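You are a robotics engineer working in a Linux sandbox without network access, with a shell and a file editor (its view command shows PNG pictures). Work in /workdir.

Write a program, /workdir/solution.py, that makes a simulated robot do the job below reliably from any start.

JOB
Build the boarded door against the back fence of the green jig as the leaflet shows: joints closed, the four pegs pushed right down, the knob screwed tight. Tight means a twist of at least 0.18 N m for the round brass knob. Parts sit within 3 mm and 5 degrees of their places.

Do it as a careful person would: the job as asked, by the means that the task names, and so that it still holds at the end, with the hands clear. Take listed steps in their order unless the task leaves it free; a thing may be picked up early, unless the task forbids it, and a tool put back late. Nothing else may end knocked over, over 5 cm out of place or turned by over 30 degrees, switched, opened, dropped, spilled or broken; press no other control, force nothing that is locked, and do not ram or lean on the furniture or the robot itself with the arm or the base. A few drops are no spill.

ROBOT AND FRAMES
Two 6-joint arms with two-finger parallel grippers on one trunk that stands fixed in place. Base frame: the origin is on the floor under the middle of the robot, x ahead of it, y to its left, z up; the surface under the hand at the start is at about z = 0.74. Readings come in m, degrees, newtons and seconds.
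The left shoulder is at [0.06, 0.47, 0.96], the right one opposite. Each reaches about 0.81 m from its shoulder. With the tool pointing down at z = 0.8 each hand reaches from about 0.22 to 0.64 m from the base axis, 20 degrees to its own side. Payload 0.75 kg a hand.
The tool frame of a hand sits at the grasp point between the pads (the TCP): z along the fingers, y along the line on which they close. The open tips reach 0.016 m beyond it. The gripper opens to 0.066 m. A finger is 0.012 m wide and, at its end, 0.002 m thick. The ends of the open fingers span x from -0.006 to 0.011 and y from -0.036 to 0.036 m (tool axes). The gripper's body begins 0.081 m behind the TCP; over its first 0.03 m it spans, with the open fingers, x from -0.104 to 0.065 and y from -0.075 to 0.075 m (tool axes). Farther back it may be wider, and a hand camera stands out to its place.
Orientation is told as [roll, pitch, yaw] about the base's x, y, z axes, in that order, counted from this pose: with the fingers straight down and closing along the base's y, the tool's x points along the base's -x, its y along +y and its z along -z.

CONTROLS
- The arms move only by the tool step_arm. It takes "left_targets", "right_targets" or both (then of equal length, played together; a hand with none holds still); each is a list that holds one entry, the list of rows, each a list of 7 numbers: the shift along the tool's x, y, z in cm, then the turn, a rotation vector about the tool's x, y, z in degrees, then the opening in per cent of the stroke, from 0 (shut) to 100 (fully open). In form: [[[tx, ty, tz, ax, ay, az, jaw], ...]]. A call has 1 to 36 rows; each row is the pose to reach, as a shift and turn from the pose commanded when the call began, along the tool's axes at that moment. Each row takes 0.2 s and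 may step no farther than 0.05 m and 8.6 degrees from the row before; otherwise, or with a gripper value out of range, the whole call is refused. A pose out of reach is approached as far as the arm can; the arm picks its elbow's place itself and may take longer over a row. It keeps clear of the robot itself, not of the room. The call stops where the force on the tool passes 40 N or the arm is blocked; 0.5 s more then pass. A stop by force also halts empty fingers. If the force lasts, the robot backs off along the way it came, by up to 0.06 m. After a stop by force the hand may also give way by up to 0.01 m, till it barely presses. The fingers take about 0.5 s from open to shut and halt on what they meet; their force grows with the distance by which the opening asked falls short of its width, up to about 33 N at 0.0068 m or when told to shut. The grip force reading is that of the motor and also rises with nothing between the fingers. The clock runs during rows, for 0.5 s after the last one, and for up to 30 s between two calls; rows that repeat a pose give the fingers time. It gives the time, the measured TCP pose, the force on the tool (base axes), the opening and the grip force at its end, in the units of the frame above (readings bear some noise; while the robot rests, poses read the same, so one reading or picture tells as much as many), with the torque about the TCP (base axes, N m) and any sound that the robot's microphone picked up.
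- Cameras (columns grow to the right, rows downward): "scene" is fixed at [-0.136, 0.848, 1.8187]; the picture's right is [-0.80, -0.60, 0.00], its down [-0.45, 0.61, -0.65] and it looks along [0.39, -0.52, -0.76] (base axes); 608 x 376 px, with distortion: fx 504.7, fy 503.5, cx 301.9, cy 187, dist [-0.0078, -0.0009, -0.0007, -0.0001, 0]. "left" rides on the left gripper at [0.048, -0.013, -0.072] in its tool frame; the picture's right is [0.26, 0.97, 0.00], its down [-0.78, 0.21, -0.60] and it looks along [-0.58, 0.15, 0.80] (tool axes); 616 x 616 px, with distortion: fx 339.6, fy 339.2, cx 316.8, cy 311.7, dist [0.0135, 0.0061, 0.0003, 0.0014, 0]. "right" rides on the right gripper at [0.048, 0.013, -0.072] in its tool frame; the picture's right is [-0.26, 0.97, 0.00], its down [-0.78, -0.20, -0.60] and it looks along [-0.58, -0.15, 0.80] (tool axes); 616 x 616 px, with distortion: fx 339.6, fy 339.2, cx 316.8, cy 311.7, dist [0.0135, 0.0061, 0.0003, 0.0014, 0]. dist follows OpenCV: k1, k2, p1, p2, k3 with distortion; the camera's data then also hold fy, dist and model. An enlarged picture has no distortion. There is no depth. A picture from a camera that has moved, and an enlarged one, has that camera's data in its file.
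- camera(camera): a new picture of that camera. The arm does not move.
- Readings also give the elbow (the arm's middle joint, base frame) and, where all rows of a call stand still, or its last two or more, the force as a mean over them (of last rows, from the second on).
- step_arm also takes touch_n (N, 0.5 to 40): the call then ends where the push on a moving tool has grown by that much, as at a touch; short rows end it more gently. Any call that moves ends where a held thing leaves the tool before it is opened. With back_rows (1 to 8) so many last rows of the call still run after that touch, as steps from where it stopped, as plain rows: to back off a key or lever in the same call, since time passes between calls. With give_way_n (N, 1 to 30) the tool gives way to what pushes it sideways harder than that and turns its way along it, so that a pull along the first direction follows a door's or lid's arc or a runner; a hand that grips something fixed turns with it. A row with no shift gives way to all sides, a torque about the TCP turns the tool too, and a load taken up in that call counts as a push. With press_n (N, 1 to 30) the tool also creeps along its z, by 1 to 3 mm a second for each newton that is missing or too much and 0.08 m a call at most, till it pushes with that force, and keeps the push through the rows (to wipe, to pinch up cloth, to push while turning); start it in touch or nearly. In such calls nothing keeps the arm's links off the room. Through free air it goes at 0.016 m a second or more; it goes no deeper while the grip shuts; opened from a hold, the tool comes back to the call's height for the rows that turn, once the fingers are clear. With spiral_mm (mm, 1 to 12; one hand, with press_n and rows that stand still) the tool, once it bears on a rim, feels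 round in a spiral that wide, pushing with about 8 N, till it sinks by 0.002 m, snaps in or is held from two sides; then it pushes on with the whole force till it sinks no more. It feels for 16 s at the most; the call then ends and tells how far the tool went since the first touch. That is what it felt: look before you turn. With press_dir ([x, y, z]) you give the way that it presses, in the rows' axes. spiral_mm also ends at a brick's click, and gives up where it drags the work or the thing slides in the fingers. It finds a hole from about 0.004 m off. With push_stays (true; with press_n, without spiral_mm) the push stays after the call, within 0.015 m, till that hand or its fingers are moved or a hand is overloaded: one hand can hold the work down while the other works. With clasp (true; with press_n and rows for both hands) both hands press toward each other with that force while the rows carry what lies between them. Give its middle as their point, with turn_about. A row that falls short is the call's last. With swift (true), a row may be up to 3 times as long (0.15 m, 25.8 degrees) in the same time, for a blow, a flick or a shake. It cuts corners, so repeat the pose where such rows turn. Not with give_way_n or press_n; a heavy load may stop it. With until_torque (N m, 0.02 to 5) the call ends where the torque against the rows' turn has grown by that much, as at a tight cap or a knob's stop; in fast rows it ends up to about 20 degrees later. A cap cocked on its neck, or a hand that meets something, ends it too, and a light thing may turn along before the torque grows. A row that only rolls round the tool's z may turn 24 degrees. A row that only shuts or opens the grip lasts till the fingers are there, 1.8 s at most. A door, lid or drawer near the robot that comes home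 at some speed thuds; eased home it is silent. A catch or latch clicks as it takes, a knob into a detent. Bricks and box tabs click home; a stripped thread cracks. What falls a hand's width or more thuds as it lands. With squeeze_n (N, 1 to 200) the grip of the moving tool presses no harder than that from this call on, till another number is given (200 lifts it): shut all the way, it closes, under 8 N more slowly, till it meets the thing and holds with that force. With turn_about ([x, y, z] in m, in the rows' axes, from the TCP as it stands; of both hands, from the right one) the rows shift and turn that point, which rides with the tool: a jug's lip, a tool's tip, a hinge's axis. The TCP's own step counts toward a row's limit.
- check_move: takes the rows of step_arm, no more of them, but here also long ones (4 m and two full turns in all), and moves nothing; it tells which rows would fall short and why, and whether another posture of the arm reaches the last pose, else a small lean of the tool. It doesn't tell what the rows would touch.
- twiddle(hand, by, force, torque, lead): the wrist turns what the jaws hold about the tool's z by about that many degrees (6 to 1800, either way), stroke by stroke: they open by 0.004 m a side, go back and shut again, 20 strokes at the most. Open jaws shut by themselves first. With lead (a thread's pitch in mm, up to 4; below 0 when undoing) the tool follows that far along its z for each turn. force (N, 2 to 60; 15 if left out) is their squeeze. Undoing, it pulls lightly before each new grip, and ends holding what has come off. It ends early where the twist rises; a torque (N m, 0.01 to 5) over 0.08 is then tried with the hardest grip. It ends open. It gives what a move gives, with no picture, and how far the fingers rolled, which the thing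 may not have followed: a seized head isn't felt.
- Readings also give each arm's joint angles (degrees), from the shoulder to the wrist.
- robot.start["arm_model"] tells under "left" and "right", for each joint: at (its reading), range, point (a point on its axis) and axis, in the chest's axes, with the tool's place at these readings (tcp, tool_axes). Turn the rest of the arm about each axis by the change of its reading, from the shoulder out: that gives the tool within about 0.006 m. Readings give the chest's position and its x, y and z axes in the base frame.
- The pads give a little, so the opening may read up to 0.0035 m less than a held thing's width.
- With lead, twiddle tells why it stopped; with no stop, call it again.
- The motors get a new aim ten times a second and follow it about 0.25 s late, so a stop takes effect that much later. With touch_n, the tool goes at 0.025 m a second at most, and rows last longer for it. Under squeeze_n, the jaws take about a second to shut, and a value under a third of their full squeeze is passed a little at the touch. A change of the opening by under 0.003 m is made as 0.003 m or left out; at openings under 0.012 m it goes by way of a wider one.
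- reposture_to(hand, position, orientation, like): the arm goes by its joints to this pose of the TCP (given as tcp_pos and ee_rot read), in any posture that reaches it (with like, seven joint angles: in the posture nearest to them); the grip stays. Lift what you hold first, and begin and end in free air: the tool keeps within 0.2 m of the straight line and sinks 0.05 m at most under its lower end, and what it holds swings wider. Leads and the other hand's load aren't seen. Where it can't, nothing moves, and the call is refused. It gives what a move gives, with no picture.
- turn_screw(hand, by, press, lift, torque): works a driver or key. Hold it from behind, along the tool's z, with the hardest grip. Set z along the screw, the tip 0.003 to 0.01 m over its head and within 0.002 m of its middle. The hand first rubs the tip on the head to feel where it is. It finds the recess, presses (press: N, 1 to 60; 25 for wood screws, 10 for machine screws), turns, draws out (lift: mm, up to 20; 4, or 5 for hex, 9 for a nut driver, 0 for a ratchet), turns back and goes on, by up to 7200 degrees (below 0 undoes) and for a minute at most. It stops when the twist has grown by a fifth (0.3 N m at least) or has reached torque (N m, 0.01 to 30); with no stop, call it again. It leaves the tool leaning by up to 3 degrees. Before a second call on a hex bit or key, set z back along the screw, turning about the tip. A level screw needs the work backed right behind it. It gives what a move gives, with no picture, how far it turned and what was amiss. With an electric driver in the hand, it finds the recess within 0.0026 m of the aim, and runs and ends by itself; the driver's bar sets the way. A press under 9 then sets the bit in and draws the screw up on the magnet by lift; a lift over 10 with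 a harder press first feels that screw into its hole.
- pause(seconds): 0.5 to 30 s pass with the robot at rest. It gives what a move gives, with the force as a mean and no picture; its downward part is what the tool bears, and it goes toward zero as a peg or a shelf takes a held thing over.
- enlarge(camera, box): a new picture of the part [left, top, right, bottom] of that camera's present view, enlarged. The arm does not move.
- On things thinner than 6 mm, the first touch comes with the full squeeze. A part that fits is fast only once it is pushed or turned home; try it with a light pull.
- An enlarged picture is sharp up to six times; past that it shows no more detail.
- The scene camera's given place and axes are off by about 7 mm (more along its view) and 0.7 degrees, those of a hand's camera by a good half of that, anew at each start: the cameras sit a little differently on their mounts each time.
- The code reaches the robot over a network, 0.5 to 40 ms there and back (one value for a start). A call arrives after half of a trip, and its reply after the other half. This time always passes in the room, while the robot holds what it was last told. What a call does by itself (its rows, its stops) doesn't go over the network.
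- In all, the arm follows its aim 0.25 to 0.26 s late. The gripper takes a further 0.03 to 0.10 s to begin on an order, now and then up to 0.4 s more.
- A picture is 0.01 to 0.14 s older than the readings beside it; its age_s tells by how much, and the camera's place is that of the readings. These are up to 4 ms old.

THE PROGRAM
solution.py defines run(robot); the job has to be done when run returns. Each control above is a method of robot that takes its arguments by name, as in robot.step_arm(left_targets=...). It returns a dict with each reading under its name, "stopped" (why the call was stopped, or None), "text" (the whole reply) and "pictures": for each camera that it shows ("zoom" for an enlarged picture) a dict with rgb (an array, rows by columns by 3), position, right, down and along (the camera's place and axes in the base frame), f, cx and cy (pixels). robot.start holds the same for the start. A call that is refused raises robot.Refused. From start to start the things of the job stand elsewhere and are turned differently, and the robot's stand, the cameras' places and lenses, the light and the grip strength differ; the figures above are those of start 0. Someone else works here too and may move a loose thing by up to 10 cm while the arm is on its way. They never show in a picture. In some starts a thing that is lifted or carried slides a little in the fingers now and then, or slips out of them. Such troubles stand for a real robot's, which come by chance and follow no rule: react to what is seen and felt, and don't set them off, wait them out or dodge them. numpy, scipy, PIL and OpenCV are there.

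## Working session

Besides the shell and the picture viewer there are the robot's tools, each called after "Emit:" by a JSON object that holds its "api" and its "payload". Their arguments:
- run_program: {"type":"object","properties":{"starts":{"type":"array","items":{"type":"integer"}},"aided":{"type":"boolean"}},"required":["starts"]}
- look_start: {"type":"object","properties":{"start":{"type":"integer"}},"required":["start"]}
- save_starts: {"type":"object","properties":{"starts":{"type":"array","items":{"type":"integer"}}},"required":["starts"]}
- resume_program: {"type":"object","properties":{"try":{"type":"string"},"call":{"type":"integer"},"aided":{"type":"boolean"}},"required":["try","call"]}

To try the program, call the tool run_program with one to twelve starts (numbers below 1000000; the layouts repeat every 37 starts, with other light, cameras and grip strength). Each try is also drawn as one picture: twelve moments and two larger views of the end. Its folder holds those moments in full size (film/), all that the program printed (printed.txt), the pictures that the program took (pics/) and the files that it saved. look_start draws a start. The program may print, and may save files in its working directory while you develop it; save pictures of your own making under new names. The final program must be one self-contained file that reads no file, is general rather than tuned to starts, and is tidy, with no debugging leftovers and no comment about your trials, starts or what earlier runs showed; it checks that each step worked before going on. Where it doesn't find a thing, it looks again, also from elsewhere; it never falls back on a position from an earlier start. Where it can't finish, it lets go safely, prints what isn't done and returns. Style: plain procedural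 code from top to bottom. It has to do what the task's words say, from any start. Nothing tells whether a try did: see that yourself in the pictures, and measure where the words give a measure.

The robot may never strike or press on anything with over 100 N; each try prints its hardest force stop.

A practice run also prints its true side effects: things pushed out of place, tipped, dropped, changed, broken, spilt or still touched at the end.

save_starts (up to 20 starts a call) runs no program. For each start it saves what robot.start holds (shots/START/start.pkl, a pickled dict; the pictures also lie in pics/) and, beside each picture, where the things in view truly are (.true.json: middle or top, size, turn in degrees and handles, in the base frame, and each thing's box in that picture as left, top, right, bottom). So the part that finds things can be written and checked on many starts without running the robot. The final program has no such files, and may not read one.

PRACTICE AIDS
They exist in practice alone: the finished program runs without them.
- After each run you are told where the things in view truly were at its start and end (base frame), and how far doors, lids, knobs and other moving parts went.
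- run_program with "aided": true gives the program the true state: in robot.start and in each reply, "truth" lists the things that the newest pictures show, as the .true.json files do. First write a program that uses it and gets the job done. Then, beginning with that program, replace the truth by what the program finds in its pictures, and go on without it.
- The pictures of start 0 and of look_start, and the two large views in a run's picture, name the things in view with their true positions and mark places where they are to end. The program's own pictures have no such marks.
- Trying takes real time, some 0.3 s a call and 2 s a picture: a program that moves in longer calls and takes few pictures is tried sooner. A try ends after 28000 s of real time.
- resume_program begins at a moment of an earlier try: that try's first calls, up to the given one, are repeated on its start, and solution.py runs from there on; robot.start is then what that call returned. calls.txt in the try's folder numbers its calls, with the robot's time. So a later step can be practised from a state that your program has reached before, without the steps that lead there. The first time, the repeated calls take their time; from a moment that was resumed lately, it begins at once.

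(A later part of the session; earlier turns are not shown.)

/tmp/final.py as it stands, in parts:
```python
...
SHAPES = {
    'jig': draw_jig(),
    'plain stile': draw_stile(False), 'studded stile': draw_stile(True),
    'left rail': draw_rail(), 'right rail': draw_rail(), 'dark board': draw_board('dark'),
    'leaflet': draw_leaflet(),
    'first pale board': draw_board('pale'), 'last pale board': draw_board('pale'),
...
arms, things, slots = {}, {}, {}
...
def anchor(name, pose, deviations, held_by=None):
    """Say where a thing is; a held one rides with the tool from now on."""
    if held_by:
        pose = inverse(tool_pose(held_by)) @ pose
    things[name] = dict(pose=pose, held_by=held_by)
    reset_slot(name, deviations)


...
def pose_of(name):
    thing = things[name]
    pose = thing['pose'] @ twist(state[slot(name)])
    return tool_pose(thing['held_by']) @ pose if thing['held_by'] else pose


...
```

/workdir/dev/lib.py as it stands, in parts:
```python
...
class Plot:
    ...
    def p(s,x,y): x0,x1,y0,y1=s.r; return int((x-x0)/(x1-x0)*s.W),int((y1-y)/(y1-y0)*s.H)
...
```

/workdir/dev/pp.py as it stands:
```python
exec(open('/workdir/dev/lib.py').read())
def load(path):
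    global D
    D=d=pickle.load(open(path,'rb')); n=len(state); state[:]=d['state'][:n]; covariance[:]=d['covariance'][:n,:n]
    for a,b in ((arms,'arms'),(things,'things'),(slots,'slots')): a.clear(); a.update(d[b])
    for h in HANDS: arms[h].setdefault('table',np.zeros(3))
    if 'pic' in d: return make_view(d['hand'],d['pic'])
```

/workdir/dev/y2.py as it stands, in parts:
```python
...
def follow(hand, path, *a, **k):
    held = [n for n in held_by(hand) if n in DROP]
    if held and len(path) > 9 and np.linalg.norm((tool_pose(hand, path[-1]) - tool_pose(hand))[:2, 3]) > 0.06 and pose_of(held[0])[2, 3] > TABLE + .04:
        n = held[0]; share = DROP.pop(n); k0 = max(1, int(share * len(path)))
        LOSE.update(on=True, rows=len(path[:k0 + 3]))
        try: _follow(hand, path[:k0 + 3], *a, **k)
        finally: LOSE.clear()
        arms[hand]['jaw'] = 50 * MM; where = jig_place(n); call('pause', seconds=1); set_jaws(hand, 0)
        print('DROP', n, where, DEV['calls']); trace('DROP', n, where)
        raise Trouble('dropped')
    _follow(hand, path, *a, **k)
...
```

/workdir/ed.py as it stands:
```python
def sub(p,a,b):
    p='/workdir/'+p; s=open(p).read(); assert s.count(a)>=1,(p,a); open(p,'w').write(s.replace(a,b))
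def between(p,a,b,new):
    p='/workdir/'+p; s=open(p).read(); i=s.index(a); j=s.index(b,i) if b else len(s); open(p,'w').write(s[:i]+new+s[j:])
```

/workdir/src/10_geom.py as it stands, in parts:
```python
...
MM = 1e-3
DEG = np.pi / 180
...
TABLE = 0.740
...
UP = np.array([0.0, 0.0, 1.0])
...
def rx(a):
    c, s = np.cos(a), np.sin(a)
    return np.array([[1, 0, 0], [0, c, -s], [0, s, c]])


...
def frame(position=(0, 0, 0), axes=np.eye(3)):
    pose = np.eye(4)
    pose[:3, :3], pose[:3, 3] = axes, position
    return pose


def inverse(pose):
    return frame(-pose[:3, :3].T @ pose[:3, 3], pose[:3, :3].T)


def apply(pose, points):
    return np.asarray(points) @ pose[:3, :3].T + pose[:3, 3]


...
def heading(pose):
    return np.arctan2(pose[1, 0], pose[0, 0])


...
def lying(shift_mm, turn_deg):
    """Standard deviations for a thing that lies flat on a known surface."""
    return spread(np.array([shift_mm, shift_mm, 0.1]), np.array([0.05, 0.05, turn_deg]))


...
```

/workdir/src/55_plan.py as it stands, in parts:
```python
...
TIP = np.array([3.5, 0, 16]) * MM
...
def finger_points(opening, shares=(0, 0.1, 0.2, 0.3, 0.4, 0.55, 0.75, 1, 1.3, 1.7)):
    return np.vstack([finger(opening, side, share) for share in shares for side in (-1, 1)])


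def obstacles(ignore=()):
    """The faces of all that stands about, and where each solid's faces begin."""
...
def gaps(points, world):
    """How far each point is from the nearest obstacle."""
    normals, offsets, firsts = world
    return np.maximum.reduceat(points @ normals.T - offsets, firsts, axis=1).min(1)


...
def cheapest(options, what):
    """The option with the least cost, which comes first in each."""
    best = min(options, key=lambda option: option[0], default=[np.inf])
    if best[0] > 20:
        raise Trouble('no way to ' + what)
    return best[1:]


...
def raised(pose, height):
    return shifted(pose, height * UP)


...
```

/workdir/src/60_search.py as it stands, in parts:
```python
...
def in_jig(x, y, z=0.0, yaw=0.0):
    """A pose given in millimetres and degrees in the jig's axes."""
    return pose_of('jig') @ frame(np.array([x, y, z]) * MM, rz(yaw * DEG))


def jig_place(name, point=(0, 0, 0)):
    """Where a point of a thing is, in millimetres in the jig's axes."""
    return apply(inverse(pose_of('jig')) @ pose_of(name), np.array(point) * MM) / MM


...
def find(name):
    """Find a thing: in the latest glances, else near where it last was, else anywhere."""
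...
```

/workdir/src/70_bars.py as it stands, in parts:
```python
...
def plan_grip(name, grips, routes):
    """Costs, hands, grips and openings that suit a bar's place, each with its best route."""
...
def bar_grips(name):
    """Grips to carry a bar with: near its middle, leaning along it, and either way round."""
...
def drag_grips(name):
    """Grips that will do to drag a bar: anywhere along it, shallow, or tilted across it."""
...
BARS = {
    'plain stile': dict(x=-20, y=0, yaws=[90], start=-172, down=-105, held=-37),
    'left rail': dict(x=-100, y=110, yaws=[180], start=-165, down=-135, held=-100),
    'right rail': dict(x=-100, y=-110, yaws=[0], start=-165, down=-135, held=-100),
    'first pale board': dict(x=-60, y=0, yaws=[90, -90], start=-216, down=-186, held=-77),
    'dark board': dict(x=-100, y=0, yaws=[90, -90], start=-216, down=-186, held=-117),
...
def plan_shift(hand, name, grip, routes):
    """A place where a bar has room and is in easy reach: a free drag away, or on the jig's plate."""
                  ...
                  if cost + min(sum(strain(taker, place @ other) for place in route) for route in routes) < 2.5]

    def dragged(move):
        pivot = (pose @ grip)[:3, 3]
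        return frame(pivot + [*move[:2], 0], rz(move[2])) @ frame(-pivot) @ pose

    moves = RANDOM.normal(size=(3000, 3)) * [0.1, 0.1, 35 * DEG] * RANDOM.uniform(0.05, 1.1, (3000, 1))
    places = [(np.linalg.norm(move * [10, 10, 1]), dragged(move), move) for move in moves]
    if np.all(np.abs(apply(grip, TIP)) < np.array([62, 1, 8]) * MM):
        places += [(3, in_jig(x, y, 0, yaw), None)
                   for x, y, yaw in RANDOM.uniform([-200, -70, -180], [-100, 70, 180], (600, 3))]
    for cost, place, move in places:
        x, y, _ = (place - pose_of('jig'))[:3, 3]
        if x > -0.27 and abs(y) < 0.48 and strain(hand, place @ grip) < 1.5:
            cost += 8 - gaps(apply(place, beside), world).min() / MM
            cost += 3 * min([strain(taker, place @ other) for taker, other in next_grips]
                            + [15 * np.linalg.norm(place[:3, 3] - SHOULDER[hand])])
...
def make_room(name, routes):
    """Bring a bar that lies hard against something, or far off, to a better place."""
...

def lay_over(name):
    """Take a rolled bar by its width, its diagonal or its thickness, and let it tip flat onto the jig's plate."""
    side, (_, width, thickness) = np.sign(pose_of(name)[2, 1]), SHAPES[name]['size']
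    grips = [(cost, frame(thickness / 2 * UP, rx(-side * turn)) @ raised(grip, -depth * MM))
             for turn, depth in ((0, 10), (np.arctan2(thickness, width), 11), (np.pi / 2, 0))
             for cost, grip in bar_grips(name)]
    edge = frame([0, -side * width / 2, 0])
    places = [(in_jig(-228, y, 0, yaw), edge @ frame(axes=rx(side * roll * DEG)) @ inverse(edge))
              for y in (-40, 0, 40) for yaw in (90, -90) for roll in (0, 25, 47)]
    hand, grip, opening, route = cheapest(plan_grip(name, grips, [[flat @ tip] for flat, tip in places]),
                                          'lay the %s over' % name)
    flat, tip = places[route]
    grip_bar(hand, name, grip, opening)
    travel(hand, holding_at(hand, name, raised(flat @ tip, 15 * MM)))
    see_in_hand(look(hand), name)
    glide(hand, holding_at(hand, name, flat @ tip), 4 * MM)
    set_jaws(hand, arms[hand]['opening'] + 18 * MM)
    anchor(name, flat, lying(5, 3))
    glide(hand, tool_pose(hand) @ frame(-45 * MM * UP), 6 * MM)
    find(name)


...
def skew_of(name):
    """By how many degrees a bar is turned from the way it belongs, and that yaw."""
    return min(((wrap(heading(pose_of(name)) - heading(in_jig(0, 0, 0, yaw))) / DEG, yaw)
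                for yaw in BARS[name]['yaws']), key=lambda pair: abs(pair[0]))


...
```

```bash
cd /workdir; export OMP_NUM_THREADS=1; cat > dev/m3.py <<'E'
exec(open('/workdir/dev/pp.py').read())
def note(*a): pass
for run,c,name in (('038_start52',321,'right rail'),('038_start56',386,'right rail'),('038_start56',251,'left rail')):
    L=[p for p in sorted(glob.glob('runs/%s/look*.pkl'%run)) if int(p[-8:-4])<=c][-1]; load(L)
    print(run,jig_place(name),np.arcsin(pose_of(name)[2,1])/DEG,skew_of(name))
    side, (_, width, thickness) = np.sign(pose_of(name)[2, 1]), SHAPES[name]['size']
    edge = frame([0, -side * width / 2, 0])
    places = [(in_jig(-228, y, 0, yaw), edge @ frame(axes=rx(side * roll * DEG)) @ inverse(edge)) for y in (-40, 0, 40) for yaw in (90, -90) for roll in (0, 25, 47)]
    for turn, depth in ((0, 10), (np.arctan2(thickness, width), 11),(np.arctan2(thickness, width), 9), (np.pi / 2, 0)):
        grips = [(cost, frame(thickness / 2 * UP, rx(-side * turn)) @ raised(grip, -depth * MM)) for cost, grip in bar_grips(name)]
        t=time.time(); o=plan_grip(name, grips, [[flat @ tip] for flat, tip in places])
        if o:
            b=min(o,key=lambda x:x[0]); print('  ',turn/DEG,depth,'cost %.1f'%b[0],b[1],b[3],b[4],'%.1fs'%(time.time()-t), gaps(apply(pose_of(name)@b[2], finger_points(b[3])), obstacles([name])).min()/MM)
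E
python3 dev/m3.py
```

```text
038_start52 [-164.46 -157.27    0.27] -39.164736820422775 (np.float64(174.68674764092174), 0)
   0.0 10 cost 10.3 right 0.053 0 0.1s -8.53762294792948
   26.56505117707799 11 cost 9.5 right 0.049 1 0.2s -5.142964866115706
   26.56505117707799 9 cost 9.2 right 0.049 2 0.2s -4.776011952893344
038_start56 [-163.08 -156.42    1.55] -41.2149373182375 (np.float64(174.25630283126287), 0)
   0.0 10 cost 10.3 right 0.058 6 0.1s -9.02468858033978
   26.56505117707799 11 cost 9.0 right 0.049 1 0.2s -4.705593755573278
   26.56505117707799 9 cost 8.9 right 0.053 1 0.2s -5.276006458202476
   90.0 0 cost 11.4 right 0.058 2 0.1s -5.972015050786927
038_start56 [-171.07  181.99    5.1 ] 89.52695395987715 (np.float64(-176.61562595362923), 180)
   90.0 0 cost 1.4 left 0.058 17 0.1s 3.1199393000516107
```

```bash
cd /workdir; export OMP_NUM_THREADS=1; python3 - <<'E'
from ed import *
sub('src/70_bars.py',"    if np.all(np.abs(apply(grip, TIP))","    if routes[0] and np.all(np.abs(apply(grip, TIP))")
sub('src/70_bars.py','''def lay_over(name):''','''def neighbours(name):
    """The bars on the table that lie within a finger's thickness of this one."""
    points = apply(pose_of(name), SHAPES[name]['points'])
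    return [other for other in BARS if other != name and pose_of(other)[2, 3] < TABLE + 3 * MM
            and gaps(points[points[:, 2] > TABLE + 8 * MM], obstacles(things.keys() - {other})).min() < 7 * MM]


def lay_over(name):''')
sub('src/70_bars.py','''    hand, grip, opening, route = cheapest(plan_grip(name, grips, [[flat @ tip] for flat, tip in places]),
                                          'lay the %s over' % name)
''','''    options = plan_grip(name, grips, [[flat @ tip] for flat, tip in places])
    if neighbours(name) and all(option[0] > 6 for option in options):
        make_room(neighbours(name)[0], [[]])
        return find(name)
    hand, grip, opening, route = cheapest(options, 'lay the %s over' % name)
''')
E
cat >> dev/m3.py <<'E'
    nb=neighbours(name); print('  nb',nb)
    if nb:
        o=plan_grip(nb[0], drag_grips(nb[0]), [[]]); b=min(o,key=lambda x:x[0]); print('   drag',b[0],b[1],b[2][:3,3]/MM,b[3]); pl=plan_shift(b[1],nb[0],b[2],[[]]); print('   ',(pl-pose_of(nb[0]))[:3,3]/MM,(heading(pl)-heading(pose_of(nb[0])))/DEG)
        anchor(nb[0],pl,lying(1,1))
        for turn, depth in ((0, 10), (np.arctan2(thickness, width), 11), (np.pi / 2, 0)):
            grips = [(cost, frame(thickness / 2 * UP, rx(-side * turn)) @ raised(grip, -depth * MM)) for cost, grip in bar_grips(name)]
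            o=plan_grip(name, grips, [[flat @ tip] for flat, tip in places])
            if o:
                b=min(o,key=lambda x:x[0]); print('     ',turn/DEG,depth,'cost %.1f'%b[0],b[1],b[3],b[4], gaps(apply(pose_of(name)@b[2], finger_points(b[3])), obstacles([name])).min()/MM)
E
python3 dev/m3.py; cat dev/y1.py
```

```text
038_start52 [-164.46 -157.27    0.27] -39.164736820422775 (np.float64(174.68674764092174), 0)
   0.0 10 cost 10.3 right 0.053 0 0.1s -8.53762294792948
   26.56505117707799 11 cost 9.5 right 0.049 1 0.2s -5.142964866115706
   26.56505117707799 9 cost 9.2 right 0.049 2 0.2s -4.776011952893344
  nb ['studded stile']
   drag 0.37245247549419835 right [-59.1    0.    23.38] 0.058
    [ -6.66 -15.56   0.  ] 2.526311864071584
      0.0 10 cost 8.5 right 0.049 0 -2.978874104082263
      26.56505117707799 11 cost 1.1 right 0.053 1 1.8210266170257672
038_start56 [-163.08 -156.42    1.55] -41.2149373182375 (np.float64(174.25630283126287), 0)
   0.0 10 cost 10.3 right 0.058 6 0.1s -9.02468858033978
   26.56505117707799 11 cost 9.0 right 0.049 1 0.2s -4.705593755573278
   26.56505117707799 9 cost 8.9 right 0.053 1 0.2s -5.276006458202476
   90.0 0 cost 11.4 right 0.058 2 0.1s -5.972015050786927
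  nb ['studded stile']
   drag 0.37091935984545144 right [-65.75   0.    21.92] 0.058
    [  0.28 -14.87   0.  ] 1.6467155843665044
      0.0 10 cost 9.2 right 0.049 0 -4.749062461403497
      26.56505117707799 11 cost 0.5 right 0.053 1 3.056512671457373
      90.0 0 cost 11.4 right 0.058 2 -5.972015050786927
038_start56 [-171.07  181.99    5.1 ] 89.52695395987715 (np.float64(-176.61562595362923), 180)
   90.0 0 cost 1.4 left 0.058 17 0.1s 3.1199393000516107
  nb []
def run(robot):
    n = 276 if robot.start['t'] < 650 else 326
    resume_look(robot, '035_start42', n)
    anchor('right rail', frame([0.36, -0.02, 0.80]), lying(9, 0))
    try:
        find_again('right rail'); print('found', pose_of('right rail')[:3, 3] / MM, pose_of('right rail')[:3, 2] * 100, DEV['calls'])
        persist(fit_bar, 'right rail'); print('done', DEV['calls']); free_hands()
    except Trouble as t: print(t)
```

```bash
cd /workdir; sed -i 's/> TABLE + .04:/> TABLE + .024:/' dev/y2.py; ./mk y2
```

```text
(no output)
```

Emit:
{"api": "run_program", "payload": {"starts": [52,56,40,43,45,38,44,49], "aided": true}}

```text
start 52: the program ran to its end; ended at 1632 s after 813 calls; force stops 0; side effects: none; picture: runs/039_start52/film.png
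truly, at the start (base frame, m): plain stile middle [0.452, 0.235, 0.75], turned -4.0 degrees; studded stile middle [0.48, -0.183, 0.758], turned 174.0 degrees; door rail middle [0.439, 0.313, 0.75], turned -90.0 degrees; door rail middle [0.42, -0.287, 0.75], turned 93.0 degrees; pale door board middle [0.4, 0.383, 0.748], turned 6.0 degrees; dark door board middle [0.438, 0.469, 0.748], turned -7.0 degrees; pale door board middle [0.446, -0.453, 0.748], turned 136.0 degrees; walnut peg middle [0.666, 0.344, 0.758], turned 78.0 degrees; brass knob rose middle [0.64, -0.278, 0.768], turned -91.0 degrees; round brass knob middle [0.639, -0.338, 0.781], turned -91.0 degrees
truly, at the end (base frame, m): plain stile middle [0.575, 0.024, 0.762], turned -90.0 degrees; studded stile middle [0.415, 0.025, 0.769], turned -90.0 degrees; door rail middle [0.495, 0.135, 0.762], turned -90.0 degrees; door rail middle [0.495, -0.085, 0.762], turned 90.0 degrees; pale door board middle [0.535, 0.024, 0.76], turned -90.0 degrees; dark door board middle [0.496, 0.024, 0.76], turned 90.0 degrees; pale door board middle [0.456, 0.025, 0.76], turned 90.0 degrees; walnut peg middle [0.563, 0.419, 0.756], turned 17.0 degrees; brass knob rose middle [0.64, -0.278, 0.768], turned -91.0 degrees; round brass knob middle [0.639, -0.338, 0.781], turned -91.0 degrees; short lattice strip middle [0.465, -0.664, 0.758], turned 0.0 degrees; short lattice strip middle [0.465, -0.698, 0.758], turned 0.0 degrees; strip rack middle [0.465, -0.715, 0.747], turned -90.0 degrees; peg block middle [0.593, 0.367, 0.749], turned -88.0 degrees; long lattice strip middle [0.465, -0.732, 0.758], turned 0.0 degrees; long lattice strip middle [0.465, -0.766, 0.758], turned 0.0 degrees
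   ps5 ss10 lr4 rr11 db3 l111 fpb3 lpb14 pb5 kb12 k11 r11 p16 p24 p35 p45 pics 42 cpu 79 MB 349
DROP plain stile [-153.8  193.8   26.1] 126
The plain stile takes another try: dropped.
  done plain stile 207
DROP left rail [-166.4  111.8   25.3] 219
The left rail takes another try: dropped.
  done left rail 298
DROP right rail [-166.1 -118.3   25.2] 311
The right rail takes another try: dropped.
  done right rail 370
DROP first pale board [-210.6  117.3   38.8] 384
The first pale board takes another try: dropped.
The first pale board takes another try: the first pale board does not go home.
  done first pale board 532
DROP dark board [-198.1  171.1   30.4] 545
The dark board takes another try: dropped.
  done dark board 620
DROP last pale board [-211.6  -31.8   32.8] 637
The last pale board takes another try: dropped.
  done last pale board 697
DROP studded stile [-189.9  -89.4   38.7] 711
The studded stile takes another try: dropped.
  done studded stile 781
The door is built.

start 56: the program ran to its end; ended at 1590 s after 761 calls; force stops 0; side effects: none; picture: runs/039_start56/film.png
truly, at the start (base frame, m): plain stile middle [0.442, 0.172, 0.75], turned 8.0 degrees; studded stile middle [0.42, -0.234, 0.758], turned 176.0 degrees; door rail middle [0.359, 0.262, 0.75], turned -90.0 degrees; door rail middle [0.376, -0.307, 0.75], turned 90.0 degrees; pale door board middle [0.384, 0.334, 0.748], turned 1.0 degrees; dark door board middle [0.513, 0.437, 0.748], turned -179.0 degrees; pale door board middle [0.387, -0.447, 0.748], turned 111.0 degrees; walnut peg middle [0.621, 0.32, 0.758], turned 176.0 degrees; walnut peg middle [0.577, 0.335, 0.758], turned 123.0 degrees; walnut peg middle [0.529, 0.277, 0.764], turned -86.0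 degrees; walnut peg middle [0.693, 0.222, 0.758], turned -59.0 degrees; brass knob rose middle [0.54, -0.349, 0.768], turned -67.0 degrees; round brass knob middle [0.563, -0.404, 0.781], turned -67.0 degrees; knob block middle [0.551, -0.377, 0.755], turned -67.0 degrees; peg block middle [0.528, 0.294, 0.749], turned -86.0 degrees
truly, at the end (base frame, m): plain stile middle [0.525, -0.025, 0.762], turned -90.0 degrees; studded stile middle [0.365, -0.025, 0.769], turned -90.0 degrees; door rail middle [0.445, 0.085, 0.762], turned -90.0 degrees; door rail middle [0.445, -0.135, 0.762], turned 90.0 degrees; pale door board middle [0.485, -0.025, 0.76], turned 90.0 degrees; dark door board middle [0.446, -0.025, 0.76], turned -90.0 degrees; pale door board middle [0.406, -0.025, 0.76], turned 90.0 degrees; walnut peg middle [0.621, 0.32, 0.758], turned 176.0 degrees; walnut peg middle [0.577, 0.335, 0.758], turned 123.0 degrees; walnut peg middle [0.529, 0.277, 0.764], turned -86.0 degrees; walnut peg middle [0.693, 0.222, 0.758], turned -59.0 degrees; brass knob rose middle [0.54, -0.349, 0.768], turned -67.0 degrees; round brass knob middle [0.563, -0.404, 0.781], turned -67.0 degrees; knob block middle [0.551, -0.377, 0.755], turned -67.0 degrees; short lattice strip middle [0.415, -0.714, 0.758], turned 0.0 degrees; peg block middle [0.528, 0.294, 0.749], turned -86.0 degrees
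   ps1 ss1 lr2 rr0 db3 l2 fpb2 lpb1 pb2 kb1 k1 r0 p10 p21 p32 p42 pics 41 cpu 88 MB 340
DROP plain stile [-128.3  173.2   27.5] 131
The plain stile takes another try: dropped.
  done plain stile 209
DROP left rail [-166.5  124.7   26.1] 222
The left rail takes another try: dropped.
  done left rail 278
DROP right rail [-163.5 -122.8   36.4] 293
The right rail takes another try: dropped.
  done right rail 379
DROP first pale board [-197.3  123.4   38.6] 392
The first pale board takes another try: dropped.
  done first pale board 473
DROP dark board [-86.7 329.5  41.8] 488
The dark board takes another try: dropped.
  done dark board 557
DROP last pale board [-209.5  -53.2   38.3] 571
The last pale board takes another try: dropped.
  done last pale board 642
DROP studded stile [-163.1 -131.3   38.9] 654
The studded stile takes another try: dropped.
  done studded stile 732
The door is built.

start 40: the program ran to its end; ended at 1822 s after 855 calls; force stops 0; side effects: none; picture: runs/039_start40/film.png
truly, at the start (base frame, m): plain stile middle [0.383, 0.321, 0.75], turned -9.0 degrees; studded stile middle [0.468, -0.07, 0.758], turned -178.0 degrees; door rail middle [0.396, 0.4, 0.75], turned -88.0 degrees; door rail middle [0.35, -0.18, 0.75], turned 83.0 degrees; pale door board middle [0.358, 0.467, 0.748], turned -1.0 degrees; dark door board middle [0.341, 0.582, 0.748], turned -13.0 degrees; pale door board middle [0.331, -0.275, 0.748], turned -166.0 degrees; walnut peg middle [0.551, 0.506, 0.764], turned -75.0 degrees; walnut peg middle [0.56, 0.473, 0.764], turned -75.0 degrees; walnut peg middle [0.676, 0.294, 0.758], turned 1.0 degrees; walnut peg middle [0.612, 0.338, 0.758], turned -26.0 degrees; brass knob rose middle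 [0.559, -0.2, 0.768], turned -84.0 degrees; round brass knob middle [0.565, -0.26, 0.781], turned -84.0 degrees
truly, at the end (base frame, m): plain stile middle [0.525, 0.124, 0.762], turned -90.0 degrees; studded stile middle [0.365, 0.124, 0.769], turned -90.0 degrees; door rail middle [0.445, 0.234, 0.762], turned -90.0 degrees; door rail middle [0.445, 0.014, 0.762], turned 90.0 degrees; pale door board middle [0.485, 0.125, 0.76], turned -90.0 degrees; dark door board middle [0.446, 0.125, 0.76], turned -90.0 degrees; pale door board middle [0.406, 0.124, 0.76], turned 90.0 degrees; walnut peg middle [0.551, 0.506, 0.764], turned -75.0 degrees; walnut peg middle [0.56, 0.473, 0.764], turned -75.0 degrees; walnut peg middle [0.676, 0.294, 0.758], turned 1.0 degrees; walnut peg middle [0.612, 0.338, 0.758], turned -26.0 degrees; brass knob rose middle [0.559, -0.2, 0.768], turned -84.0 degrees; round brass knob middle [0.565, -0.26, 0.781], turned -84.0 degrees; short lattice strip middle [0.415, -0.564, 0.758], turned 0.0 degrees; short lattice strip middle [0.415, -0.598, 0.758], turned 0.0 degrees; strip rack middle [0.415, -0.615, 0.747], turned -90.0 degrees
   ps2 ss2 lr2 rr3 db2 l7 fpb2 lpb2 pb3 kb3 k3 r3 p13 p22 p33 p43 pics 42 cpu 91 MB 338
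DROP plain stile [-171.6   42.1   16.9] 126
The plain stile takes another try: dropped.
  done plain stile 196
DROP left rail [-156.8  204.    19.1] 208
The left rail takes another try: dropped.
  done left rail 268
DROP right rail [-163.8 -114.    24.7] 283
The right rail takes another try: dropped.
The right rail takes another try: the right rail does not go home.
The right rail takes another try: the right rail does not go home.
  done right rail 481
DROP first pale board [-213.7   31.9   32.3] 494
The first pale board takes another try: dropped.
  done first pale board 560
DROP dark board [-206.4  309.    18.7] 574
The dark board takes another try: dropped.
  done dark board 643
DROP last pale board [-223.5 -175.1   28. ] 658
The last pale board takes another try: dropped.
  done last pale board 735
DROP studded stile [-126.  -156.7   89.5] 750
The studded stile takes another try: dropped.
  done studded stile 826
The door is built.

start 43: the program ran to its end; ended at 1567 s after 771 calls; force stops 0; side effects: none; picture: runs/039_start43/film.png
truly, at the start (base frame, m): plain stile middle [0.45, 0.137, 0.75], turned 0.0 degrees; studded stile middle [0.462, -0.283, 0.758], turned -176.0 degrees; door rail middle [0.371, 0.214, 0.75], turned -94.0 degrees; door rail middle [0.405, -0.356, 0.75], turned 96.0 degrees; pale door board middle [0.338, 0.298, 0.748], turned -6.0 degrees; dark door board middle [0.41, 0.396, 0.748], turned -18.0 degrees; pale door board middle [0.337, -0.514, 0.748], turned 92.0 degrees; walnut peg middle [0.563, 0.295, 0.764], turned -81.0 degrees; brass knob rose middle [0.583, -0.406, 0.768], turned -96.0 degrees; round brass knob middle [0.577, -0.466, 0.781], turned -96.0 degrees; knob block middle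 [0.58, -0.436, 0.755], turned -96.0 degrees; peg block middle [0.566, 0.279, 0.749], turned -81.0 degrees
truly, at the end (base frame, m): plain stile middle [0.525, -0.075, 0.762], turned -90.0 degrees; studded stile middle [0.365, -0.075, 0.769], turned -90.0 degrees; door rail middle [0.445, 0.035, 0.762], turned -90.0 degrees; door rail middle [0.445, -0.185, 0.762], turned 90.0 degrees; pale door board middle [0.485, -0.075, 0.76], turned 90.0 degrees; dark door board middle [0.446, -0.075, 0.76], turned -90.0 degrees; pale door board middle [0.406, -0.075, 0.76], turned -90.0 degrees; walnut peg middle [0.563, 0.295, 0.764], turned -81.0 degrees; brass knob rose middle [0.583, -0.406, 0.768], turned -96.0 degrees; round brass knob middle [0.577, -0.466, 0.781], turned -96.0 degrees; knob block middle [0.58, -0.436, 0.755], turned -96.0 degrees; short lattice strip middle [0.415, -0.764, 0.758], turned 0.0 degrees; peg block middle [0.566, 0.279, 0.749], turned -81.0 degrees; short lattice strip middle [0.415, -0.798, 0.758], turned 0.0 degrees
   ps4 ss3 lr4 rr2 db4 l7 fpb4 lpb3 pb5 kb4 k4 r4 p14 p25 p34 p45 pics 43 cpu 92 MB 350
DROP plain stile [-106.8  172.9   33.4] 132
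The plain stile takes another try: dropped.
  done plain stile 206
DROP left rail [-196.   182.2   26.4] 222
The left rail takes another try: dropped.
The left rail takes another try: the left arm stopped: stopped in row 5 (left hand): the held thing left the tool; the commanded pose is now the measured one.
  done left rail 314
DROP right rail [-149.  -215.1   26. ] 327
The right rail takes another try: dropped.
  done right rail 381
DROP first pale board [-215.6  209.5   20.2] 395
The first pale board takes another try: dropped.
  done first pale board 471
DROP dark board [-194.4  154.3   39.1] 489
The dark board takes another try: dropped.
  done dark board 570
DROP last pale board [-213.1 -132.6   30.8] 583
The last pale board takes another try: dropped.
  done last pale board 659
DROP studded stile [-224.3   -4.4   31.7] 671
The studded stile takes another try: dropped.
  done studded stile 740
The door is built.

start 45: the program ran to its end; ended at 1815 s after 844 calls; force stops 0; side effects: none; picture: runs/039_start45/film.png
truly, at the start (base frame, m): plain stile middle [0.454, 0.221, 0.75], turned 180.0 degrees; studded stile middle [0.42, -0.168, 0.758], turned -172.0 degrees; door rail middle [0.328, 0.289, 0.75], turned -95.0 degrees; door rail middle [0.43, -0.264, 0.75], turned 96.0 degrees; pale door board middle [0.414, 0.379, 0.748], turned 5.0 degrees; dark door board middle [0.329, 0.497, 0.748], turned 6.0 degrees; pale door board middle [0.402, -0.386, 0.748], turned -157.0 degrees; walnut peg middle [0.576, 0.41, 0.764], turned -100.0 degrees; walnut peg middle [0.57, 0.377, 0.764], turned -100.0 degrees; walnut peg middle [0.612, 0.297, 0.758], turned 142.0 degrees; brass knob rose middle [0.606, -0.304, 0.768], turned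 -119.0 degrees; round brass knob middle [0.577, -0.356, 0.781], turned -119.0 degrees; knob block middle [0.591, -0.33, 0.755], turned -119.0 degrees
truly, at the end (base frame, m): plain stile middle [0.525, 0.024, 0.762], turned -90.0 degrees; studded stile middle [0.365, 0.025, 0.769], turned -90.0 degrees; door rail middle [0.445, 0.135, 0.762], turned -90.0 degrees; door rail middle [0.445, -0.086, 0.762], turned 90.0 degrees; pale door board middle [0.485, 0.024, 0.76], turned -90.0 degrees; dark door board middle [0.446, 0.025, 0.76], turned -90.0 degrees; pale door board middle [0.406, 0.025, 0.76], turned 90.0 degrees; walnut peg middle [0.582, 0.443, 0.764], turned -100.0 degrees; walnut peg middle [0.576, 0.41, 0.764], turned -100.0 degrees; walnut peg middle [0.57, 0.377, 0.764], turned -100.0 degrees; walnut peg middle [0.612, 0.297, 0.758], turned 142.0 degrees; brass knob rose middle [0.606, -0.304, 0.768], turned -119.0 degrees; round brass knob middle [0.577, -0.356, 0.781], turned -119.0 degrees; short lattice strip middle [0.415, -0.664, 0.758], turned 0.0 degrees; short lattice strip middle [0.415, -0.698, 0.758], turned 0.0 degrees; peg block middle [0.573, 0.393, 0.749], turned -100.0 degrees
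   ps1 ss1 lr1 rr2 db0 l2 fpb1 lpb2 pb1 kb2 k2 r1 p11 p21 p31 p41 pics 41 cpu 84 MB 337
DROP plain stile [-114.3  147.9   34.9] 128
The plain stile takes another try: dropped.
  done plain stile 205
DROP left rail [-187.3  176.7   27.3] 219
The left rail takes another try: dropped.
  done left rail 276
DROP right rail [-163.4 -112.5   25.4] 289
The right rail takes another try: dropped.
  done right rail 441
DROP first pale board [-197.5   82.5   39.3] 456
The first pale board takes another try: dropped.
The first pale board takes another try: the first pale board is not where it was put.
  done first pale board 556
DROP dark board [-214.3  102.4   31.2] 572
The dark board takes another try: dropped.
  done dark board 648
DROP last pale board [-194.9 -132.4   39.1] 664
The last pale board takes another try: dropped.
  done last pale board 735
DROP studded stile [-222.6  -11.1   31.2] 747
The studded stile takes another try: dropped.
  done studded stile 813
The door is built.

start 38: the program ran to its end; ended at 1738 s after 671 calls; force stops 0; side effects: none; picture: runs/039_start38/film.png
truly, at the start (base frame, m): plain stile middle [0.508, 0.182, 0.75], turned 3.0 degrees; studded stile middle [0.46, -0.225, 0.758], turned 177.0 degrees; door rail middle [0.497, 0.259, 0.75], turned -89.0 degrees; door rail middle [0.451, -0.338, 0.75], turned 81.0 degrees; pale door board middle [0.424, 0.324, 0.748], turned -5.0 degrees; dark door board middle [0.454, 0.435, 0.748], turned -174.0 degrees; pale door board middle [0.44, -0.469, 0.748], turned 144.0 degrees; walnut peg middle [0.583, 0.326, 0.758], turned 3.0 degrees; walnut peg middle [0.669, 0.325, 0.764], turned -73.0 degrees; walnut peg middle [0.679, 0.293, 0.764], turned -73.0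 degrees; walnut peg middle [0.688, 0.26, 0.764], turned -73.0 degrees; brass knob rose middle [0.605, -0.355, 0.768], turned -96.0 degrees; round brass knob middle [0.598, -0.414, 0.781], turned -96.0 degrees; knob block middle [0.601, -0.384, 0.755], turned -96.0 degrees
truly, at the end (base frame, m): plain stile middle [0.482, -0.053, 0.762], turned -118.0 degrees; studded stile middle [0.46, -0.225, 0.758], turned 177.0 degrees; door rail middle [0.505, 0.094, 0.766], turned -91.0 degrees; door rail middle [0.451, -0.338, 0.75], turned 81.0 degrees; pale door board middle [0.424, 0.324, 0.748], turned -5.0 degrees; dark door board middle [0.454, 0.435, 0.748], turned -174.0 degrees; pale door board middle [0.44, -0.469, 0.748], turned 144.0 degrees; walnut peg middle [0.583, 0.326, 0.758], turned 3.0 degrees; walnut peg middle [0.669, 0.325, 0.764], turned -73.0 degrees; walnut peg middle [0.679, 0.293, 0.764], turned -73.0 degrees; walnut peg middle [0.688, 0.26, 0.764], turned -73.0 degrees; brass knob rose middle [0.605, -0.355, 0.768], turned -96.0 degrees; round brass knob middle [0.598, -0.414, 0.781], turned -96.0 degrees; short lattice strip middle [0.465, -0.714, 0.758], turned 0.0 degrees; knob block middle [0.601, -0.384, 0.755], turned -96.0 degrees; short lattice strip middle [0.465, -0.748, 0.758], turned 0.0 degrees
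   ps4 ss3 lr5 rr4 db7 l7 fpb6 lpb3 pb7 kb4 k4 r5 p16 p26 p36 p47 pics 47 cpu 103 MB 373
DROP plain stile [-156.7  198.5   26.7] 147
The plain stile takes another try: dropped.
  done plain stile 235
DROP left rail [-125.2  221.3   20.3] 249
The left rail takes another try: dropped.
The left rail takes another try: the left rail catches in its lane.
The left rail takes another try: the fingers missed the left rail.
The left rail takes another try: the left rail is not where it was put.
The left rail takes another try: the left rail cannot be found.
Stopped, because the left rail could not be fitted.  Not fitted: left rail, right rail, first pale board, dark board, last pale board, studded stile, peg 1, peg 2, peg 3, peg 4, rose, knob.

start 44: the program ran to its end; ended at 1585 s after 755 calls; force stops 0; side effects: none; picture: runs/039_start44/film.png
truly, at the start (base frame, m): plain stile middle [0.558, 0.276, 0.75], turned 4.0 degrees; studded stile middle [0.455, -0.13, 0.758], turned 175.0 degrees; door rail middle [0.469, 0.366, 0.75], turned -95.0 degrees; door rail middle [0.378, -0.344, 0.75], turned -125.0 degrees; pale door board middle [0.417, 0.453, 0.748], turned 6.0 degrees; dark door board middle [0.397, 0.532, 0.748], turned 179.0 degrees; pale door board middle [0.518, -0.315, 0.748], turned -89.0 degrees; walnut peg middle [0.661, 0.495, 0.758], turned -136.0 degrees; walnut peg middle [0.727, 0.353, 0.758], turned 10.0 degrees; brass knob rose middle [0.585, -0.221, 0.768], turned -82.0 degrees; round brass knob middle [0.593, -0.281, 0.781], turned -82.0 degrees; knob block middle [0.589, -0.251, 0.755], turned -82.0 degrees
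truly, at the end (base frame, m): plain stile middle [0.575, 0.074, 0.762], turned -90.0 degrees; studded stile middle [0.415, 0.075, 0.769], turned -90.0 degrees; door rail middle [0.495, 0.185, 0.762], turned -90.0 degrees; door rail middle [0.495, -0.035, 0.762], turned 90.0 degrees; pale door board middle [0.535, 0.075, 0.76], turned 90.0 degrees; dark door board middle [0.496, 0.075, 0.76], turned -90.0 degrees; pale door board middle [0.456, 0.075, 0.76], turned -90.0 degrees; walnut peg middle [0.661, 0.495, 0.758], turned -136.0 degrees; brass knob rose middle [0.585, -0.221, 0.768], turned -82.0 degrees; round brass knob middle [0.593, -0.281, 0.781], turned -82.0 degrees; short lattice strip middle [0.465, -0.614, 0.758], turned 0.0 degrees; short lattice strip middle [0.465, -0.648, 0.758], turned 0.0 degrees; strip rack middle [0.465, -0.665, 0.747], turned -90.0 degrees; long lattice strip middle [0.465, -0.682, 0.758], turned 0.0 degrees; long lattice strip middle [0.465, -0.716, 0.758], turned 0.0 degrees; peg block middle [0.598, 0.408, 0.749], turned -90.0 degrees
   ps6 ss6 lr6 rr7 db7 l11 fpb5 lpb7 pb7 kb7 k8 r7 p18 p28 p37 p47 pics 45 cpu 96 MB 358
DROP plain stile [-141.4   49.2   25.2] 143
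The plain stile takes another try: dropped.
  done plain stile 208
DROP left rail [-164.4  113.1   28.4] 221
The left rail takes another try: dropped.
  done left rail 305
DROP right rail [-163.3 -187.9   26.9] 319
The right rail takes another try: dropped.
  done right rail 386
DROP first pale board [-205.   115.9   38.3] 400
The first pale board takes another try: dropped.
  done first pale board 473
DROP dark board [-207.   237.5   19. ] 485
The dark board takes another try: dropped.
  done dark board 549
DROP last pale board [-105.5 -310.2   27.8] 563
The last pale board takes another try: dropped.
  done last pale board 640
DROP studded stile [-186.6 -209.1   30.9] 656
The studded stile takes another try: dropped.
  done studded stile 724
The door is built.

start 49: the program ran to its end; ended at 1660 s after 788 calls; force stops 0; side effects: none; picture: runs/039_start49/film.png
truly, at the start (base frame, m): plain stile middle [0.455, 0.178, 0.75], turned 3.0 degrees; studded stile middle [0.466, -0.239, 0.758], turned 177.0 degrees; door rail middle [0.431, 0.268, 0.75], turned -94.0 degrees; door rail middle [0.477, -0.36, 0.75], turned 85.0 degrees; pale door board middle [0.421, 0.333, 0.748], turned 1.0 degrees; dark door board middle [0.368, 0.412, 0.748], turned 6.0 degrees; pale door board middle [0.431, -0.477, 0.748], turned 35.0 degrees; walnut peg middle [0.693, 0.301, 0.758], turned -179.0 degrees; walnut peg middle [0.629, 0.318, 0.764], turned -92.0 degrees; walnut peg middle [0.628, 0.284, 0.764], turned -92.0 degrees; walnut peg middle [0.661, 0.156, 0.758], turned -24.0 degrees; brass knob rose middle [0.686, -0.248, 0.768], turned -105.0 degrees; round brass knob middle [0.671, -0.306, 0.781], turned -105.0 degrees; knob block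 middle [0.678, -0.277, 0.755], turned -105.0 degrees
truly, at the end (base frame, m): plain stile middle [0.575, -0.025, 0.762], turned -90.0 degrees; studded stile middle [0.415, -0.025, 0.769], turned -90.0 degrees; door rail middle [0.495, 0.085, 0.762], turned -90.0 degrees; door rail middle [0.495, -0.135, 0.762], turned 90.0 degrees; pale door board middle [0.535, -0.025, 0.76], turned 90.0 degrees; dark door board middle [0.496, -0.025, 0.76], turned 90.0 degrees; pale door board middle [0.456, -0.025, 0.76], turned 90.0 degrees; walnut peg middle [0.693, 0.301, 0.758], turned -179.0 degrees; walnut peg middle [0.629, 0.318, 0.764], turned -92.0 degrees; walnut peg middle [0.628, 0.284, 0.764], turned -92.0 degrees; walnut peg middle [0.661, 0.156, 0.758], turned -24.0 degrees; brass knob rose middle [0.686, -0.248, 0.768], turned -105.0 degrees; round brass knob middle [0.671, -0.306, 0.781], turned -105.0 degrees; short lattice strip middle [0.465, -0.714, 0.758], turned 0.0 degrees; short lattice strip middle [0.465, -0.748, 0.758], turned 0.0 degrees; strip rack middle [0.465, -0.765, 0.747], turned -90.0 degrees
   ps10 ss11 lr9 rr11 db9 l14 fpb9 lpb12 pb10 kb12 k12 r12 p110 p211 p310 p410 pics 42 cpu 84 MB 345
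DROP plain stile [-232.8  169.7   25.4] 141
The plain stile takes another try: dropped.
  done plain stile 219
DROP left rail [-166.2  220.1   19.5] 233
The left rail takes another try: dropped.
  done left rail 289
DROP right rail [-153.7 -163.3   27.9] 302
The right rail takes another try: dropped.
  done right rail 403
DROP first pale board [-202.6   48.2   37.7] 419
The first pale board takes another try: dropped.
  done first pale board 499
DROP dark board [-225.6  304.7   19. ] 513
The dark board takes another try: dropped.
  done dark board 583
DROP last pale board [-208.   -97.    39.7] 597
The last pale board takes another try: dropped.
  done last pale board 669
DROP studded stile [-199.8  -60.6   39.1] 683
The studded stile takes another try: dropped.
  done studded stile 756
The door is built.
```

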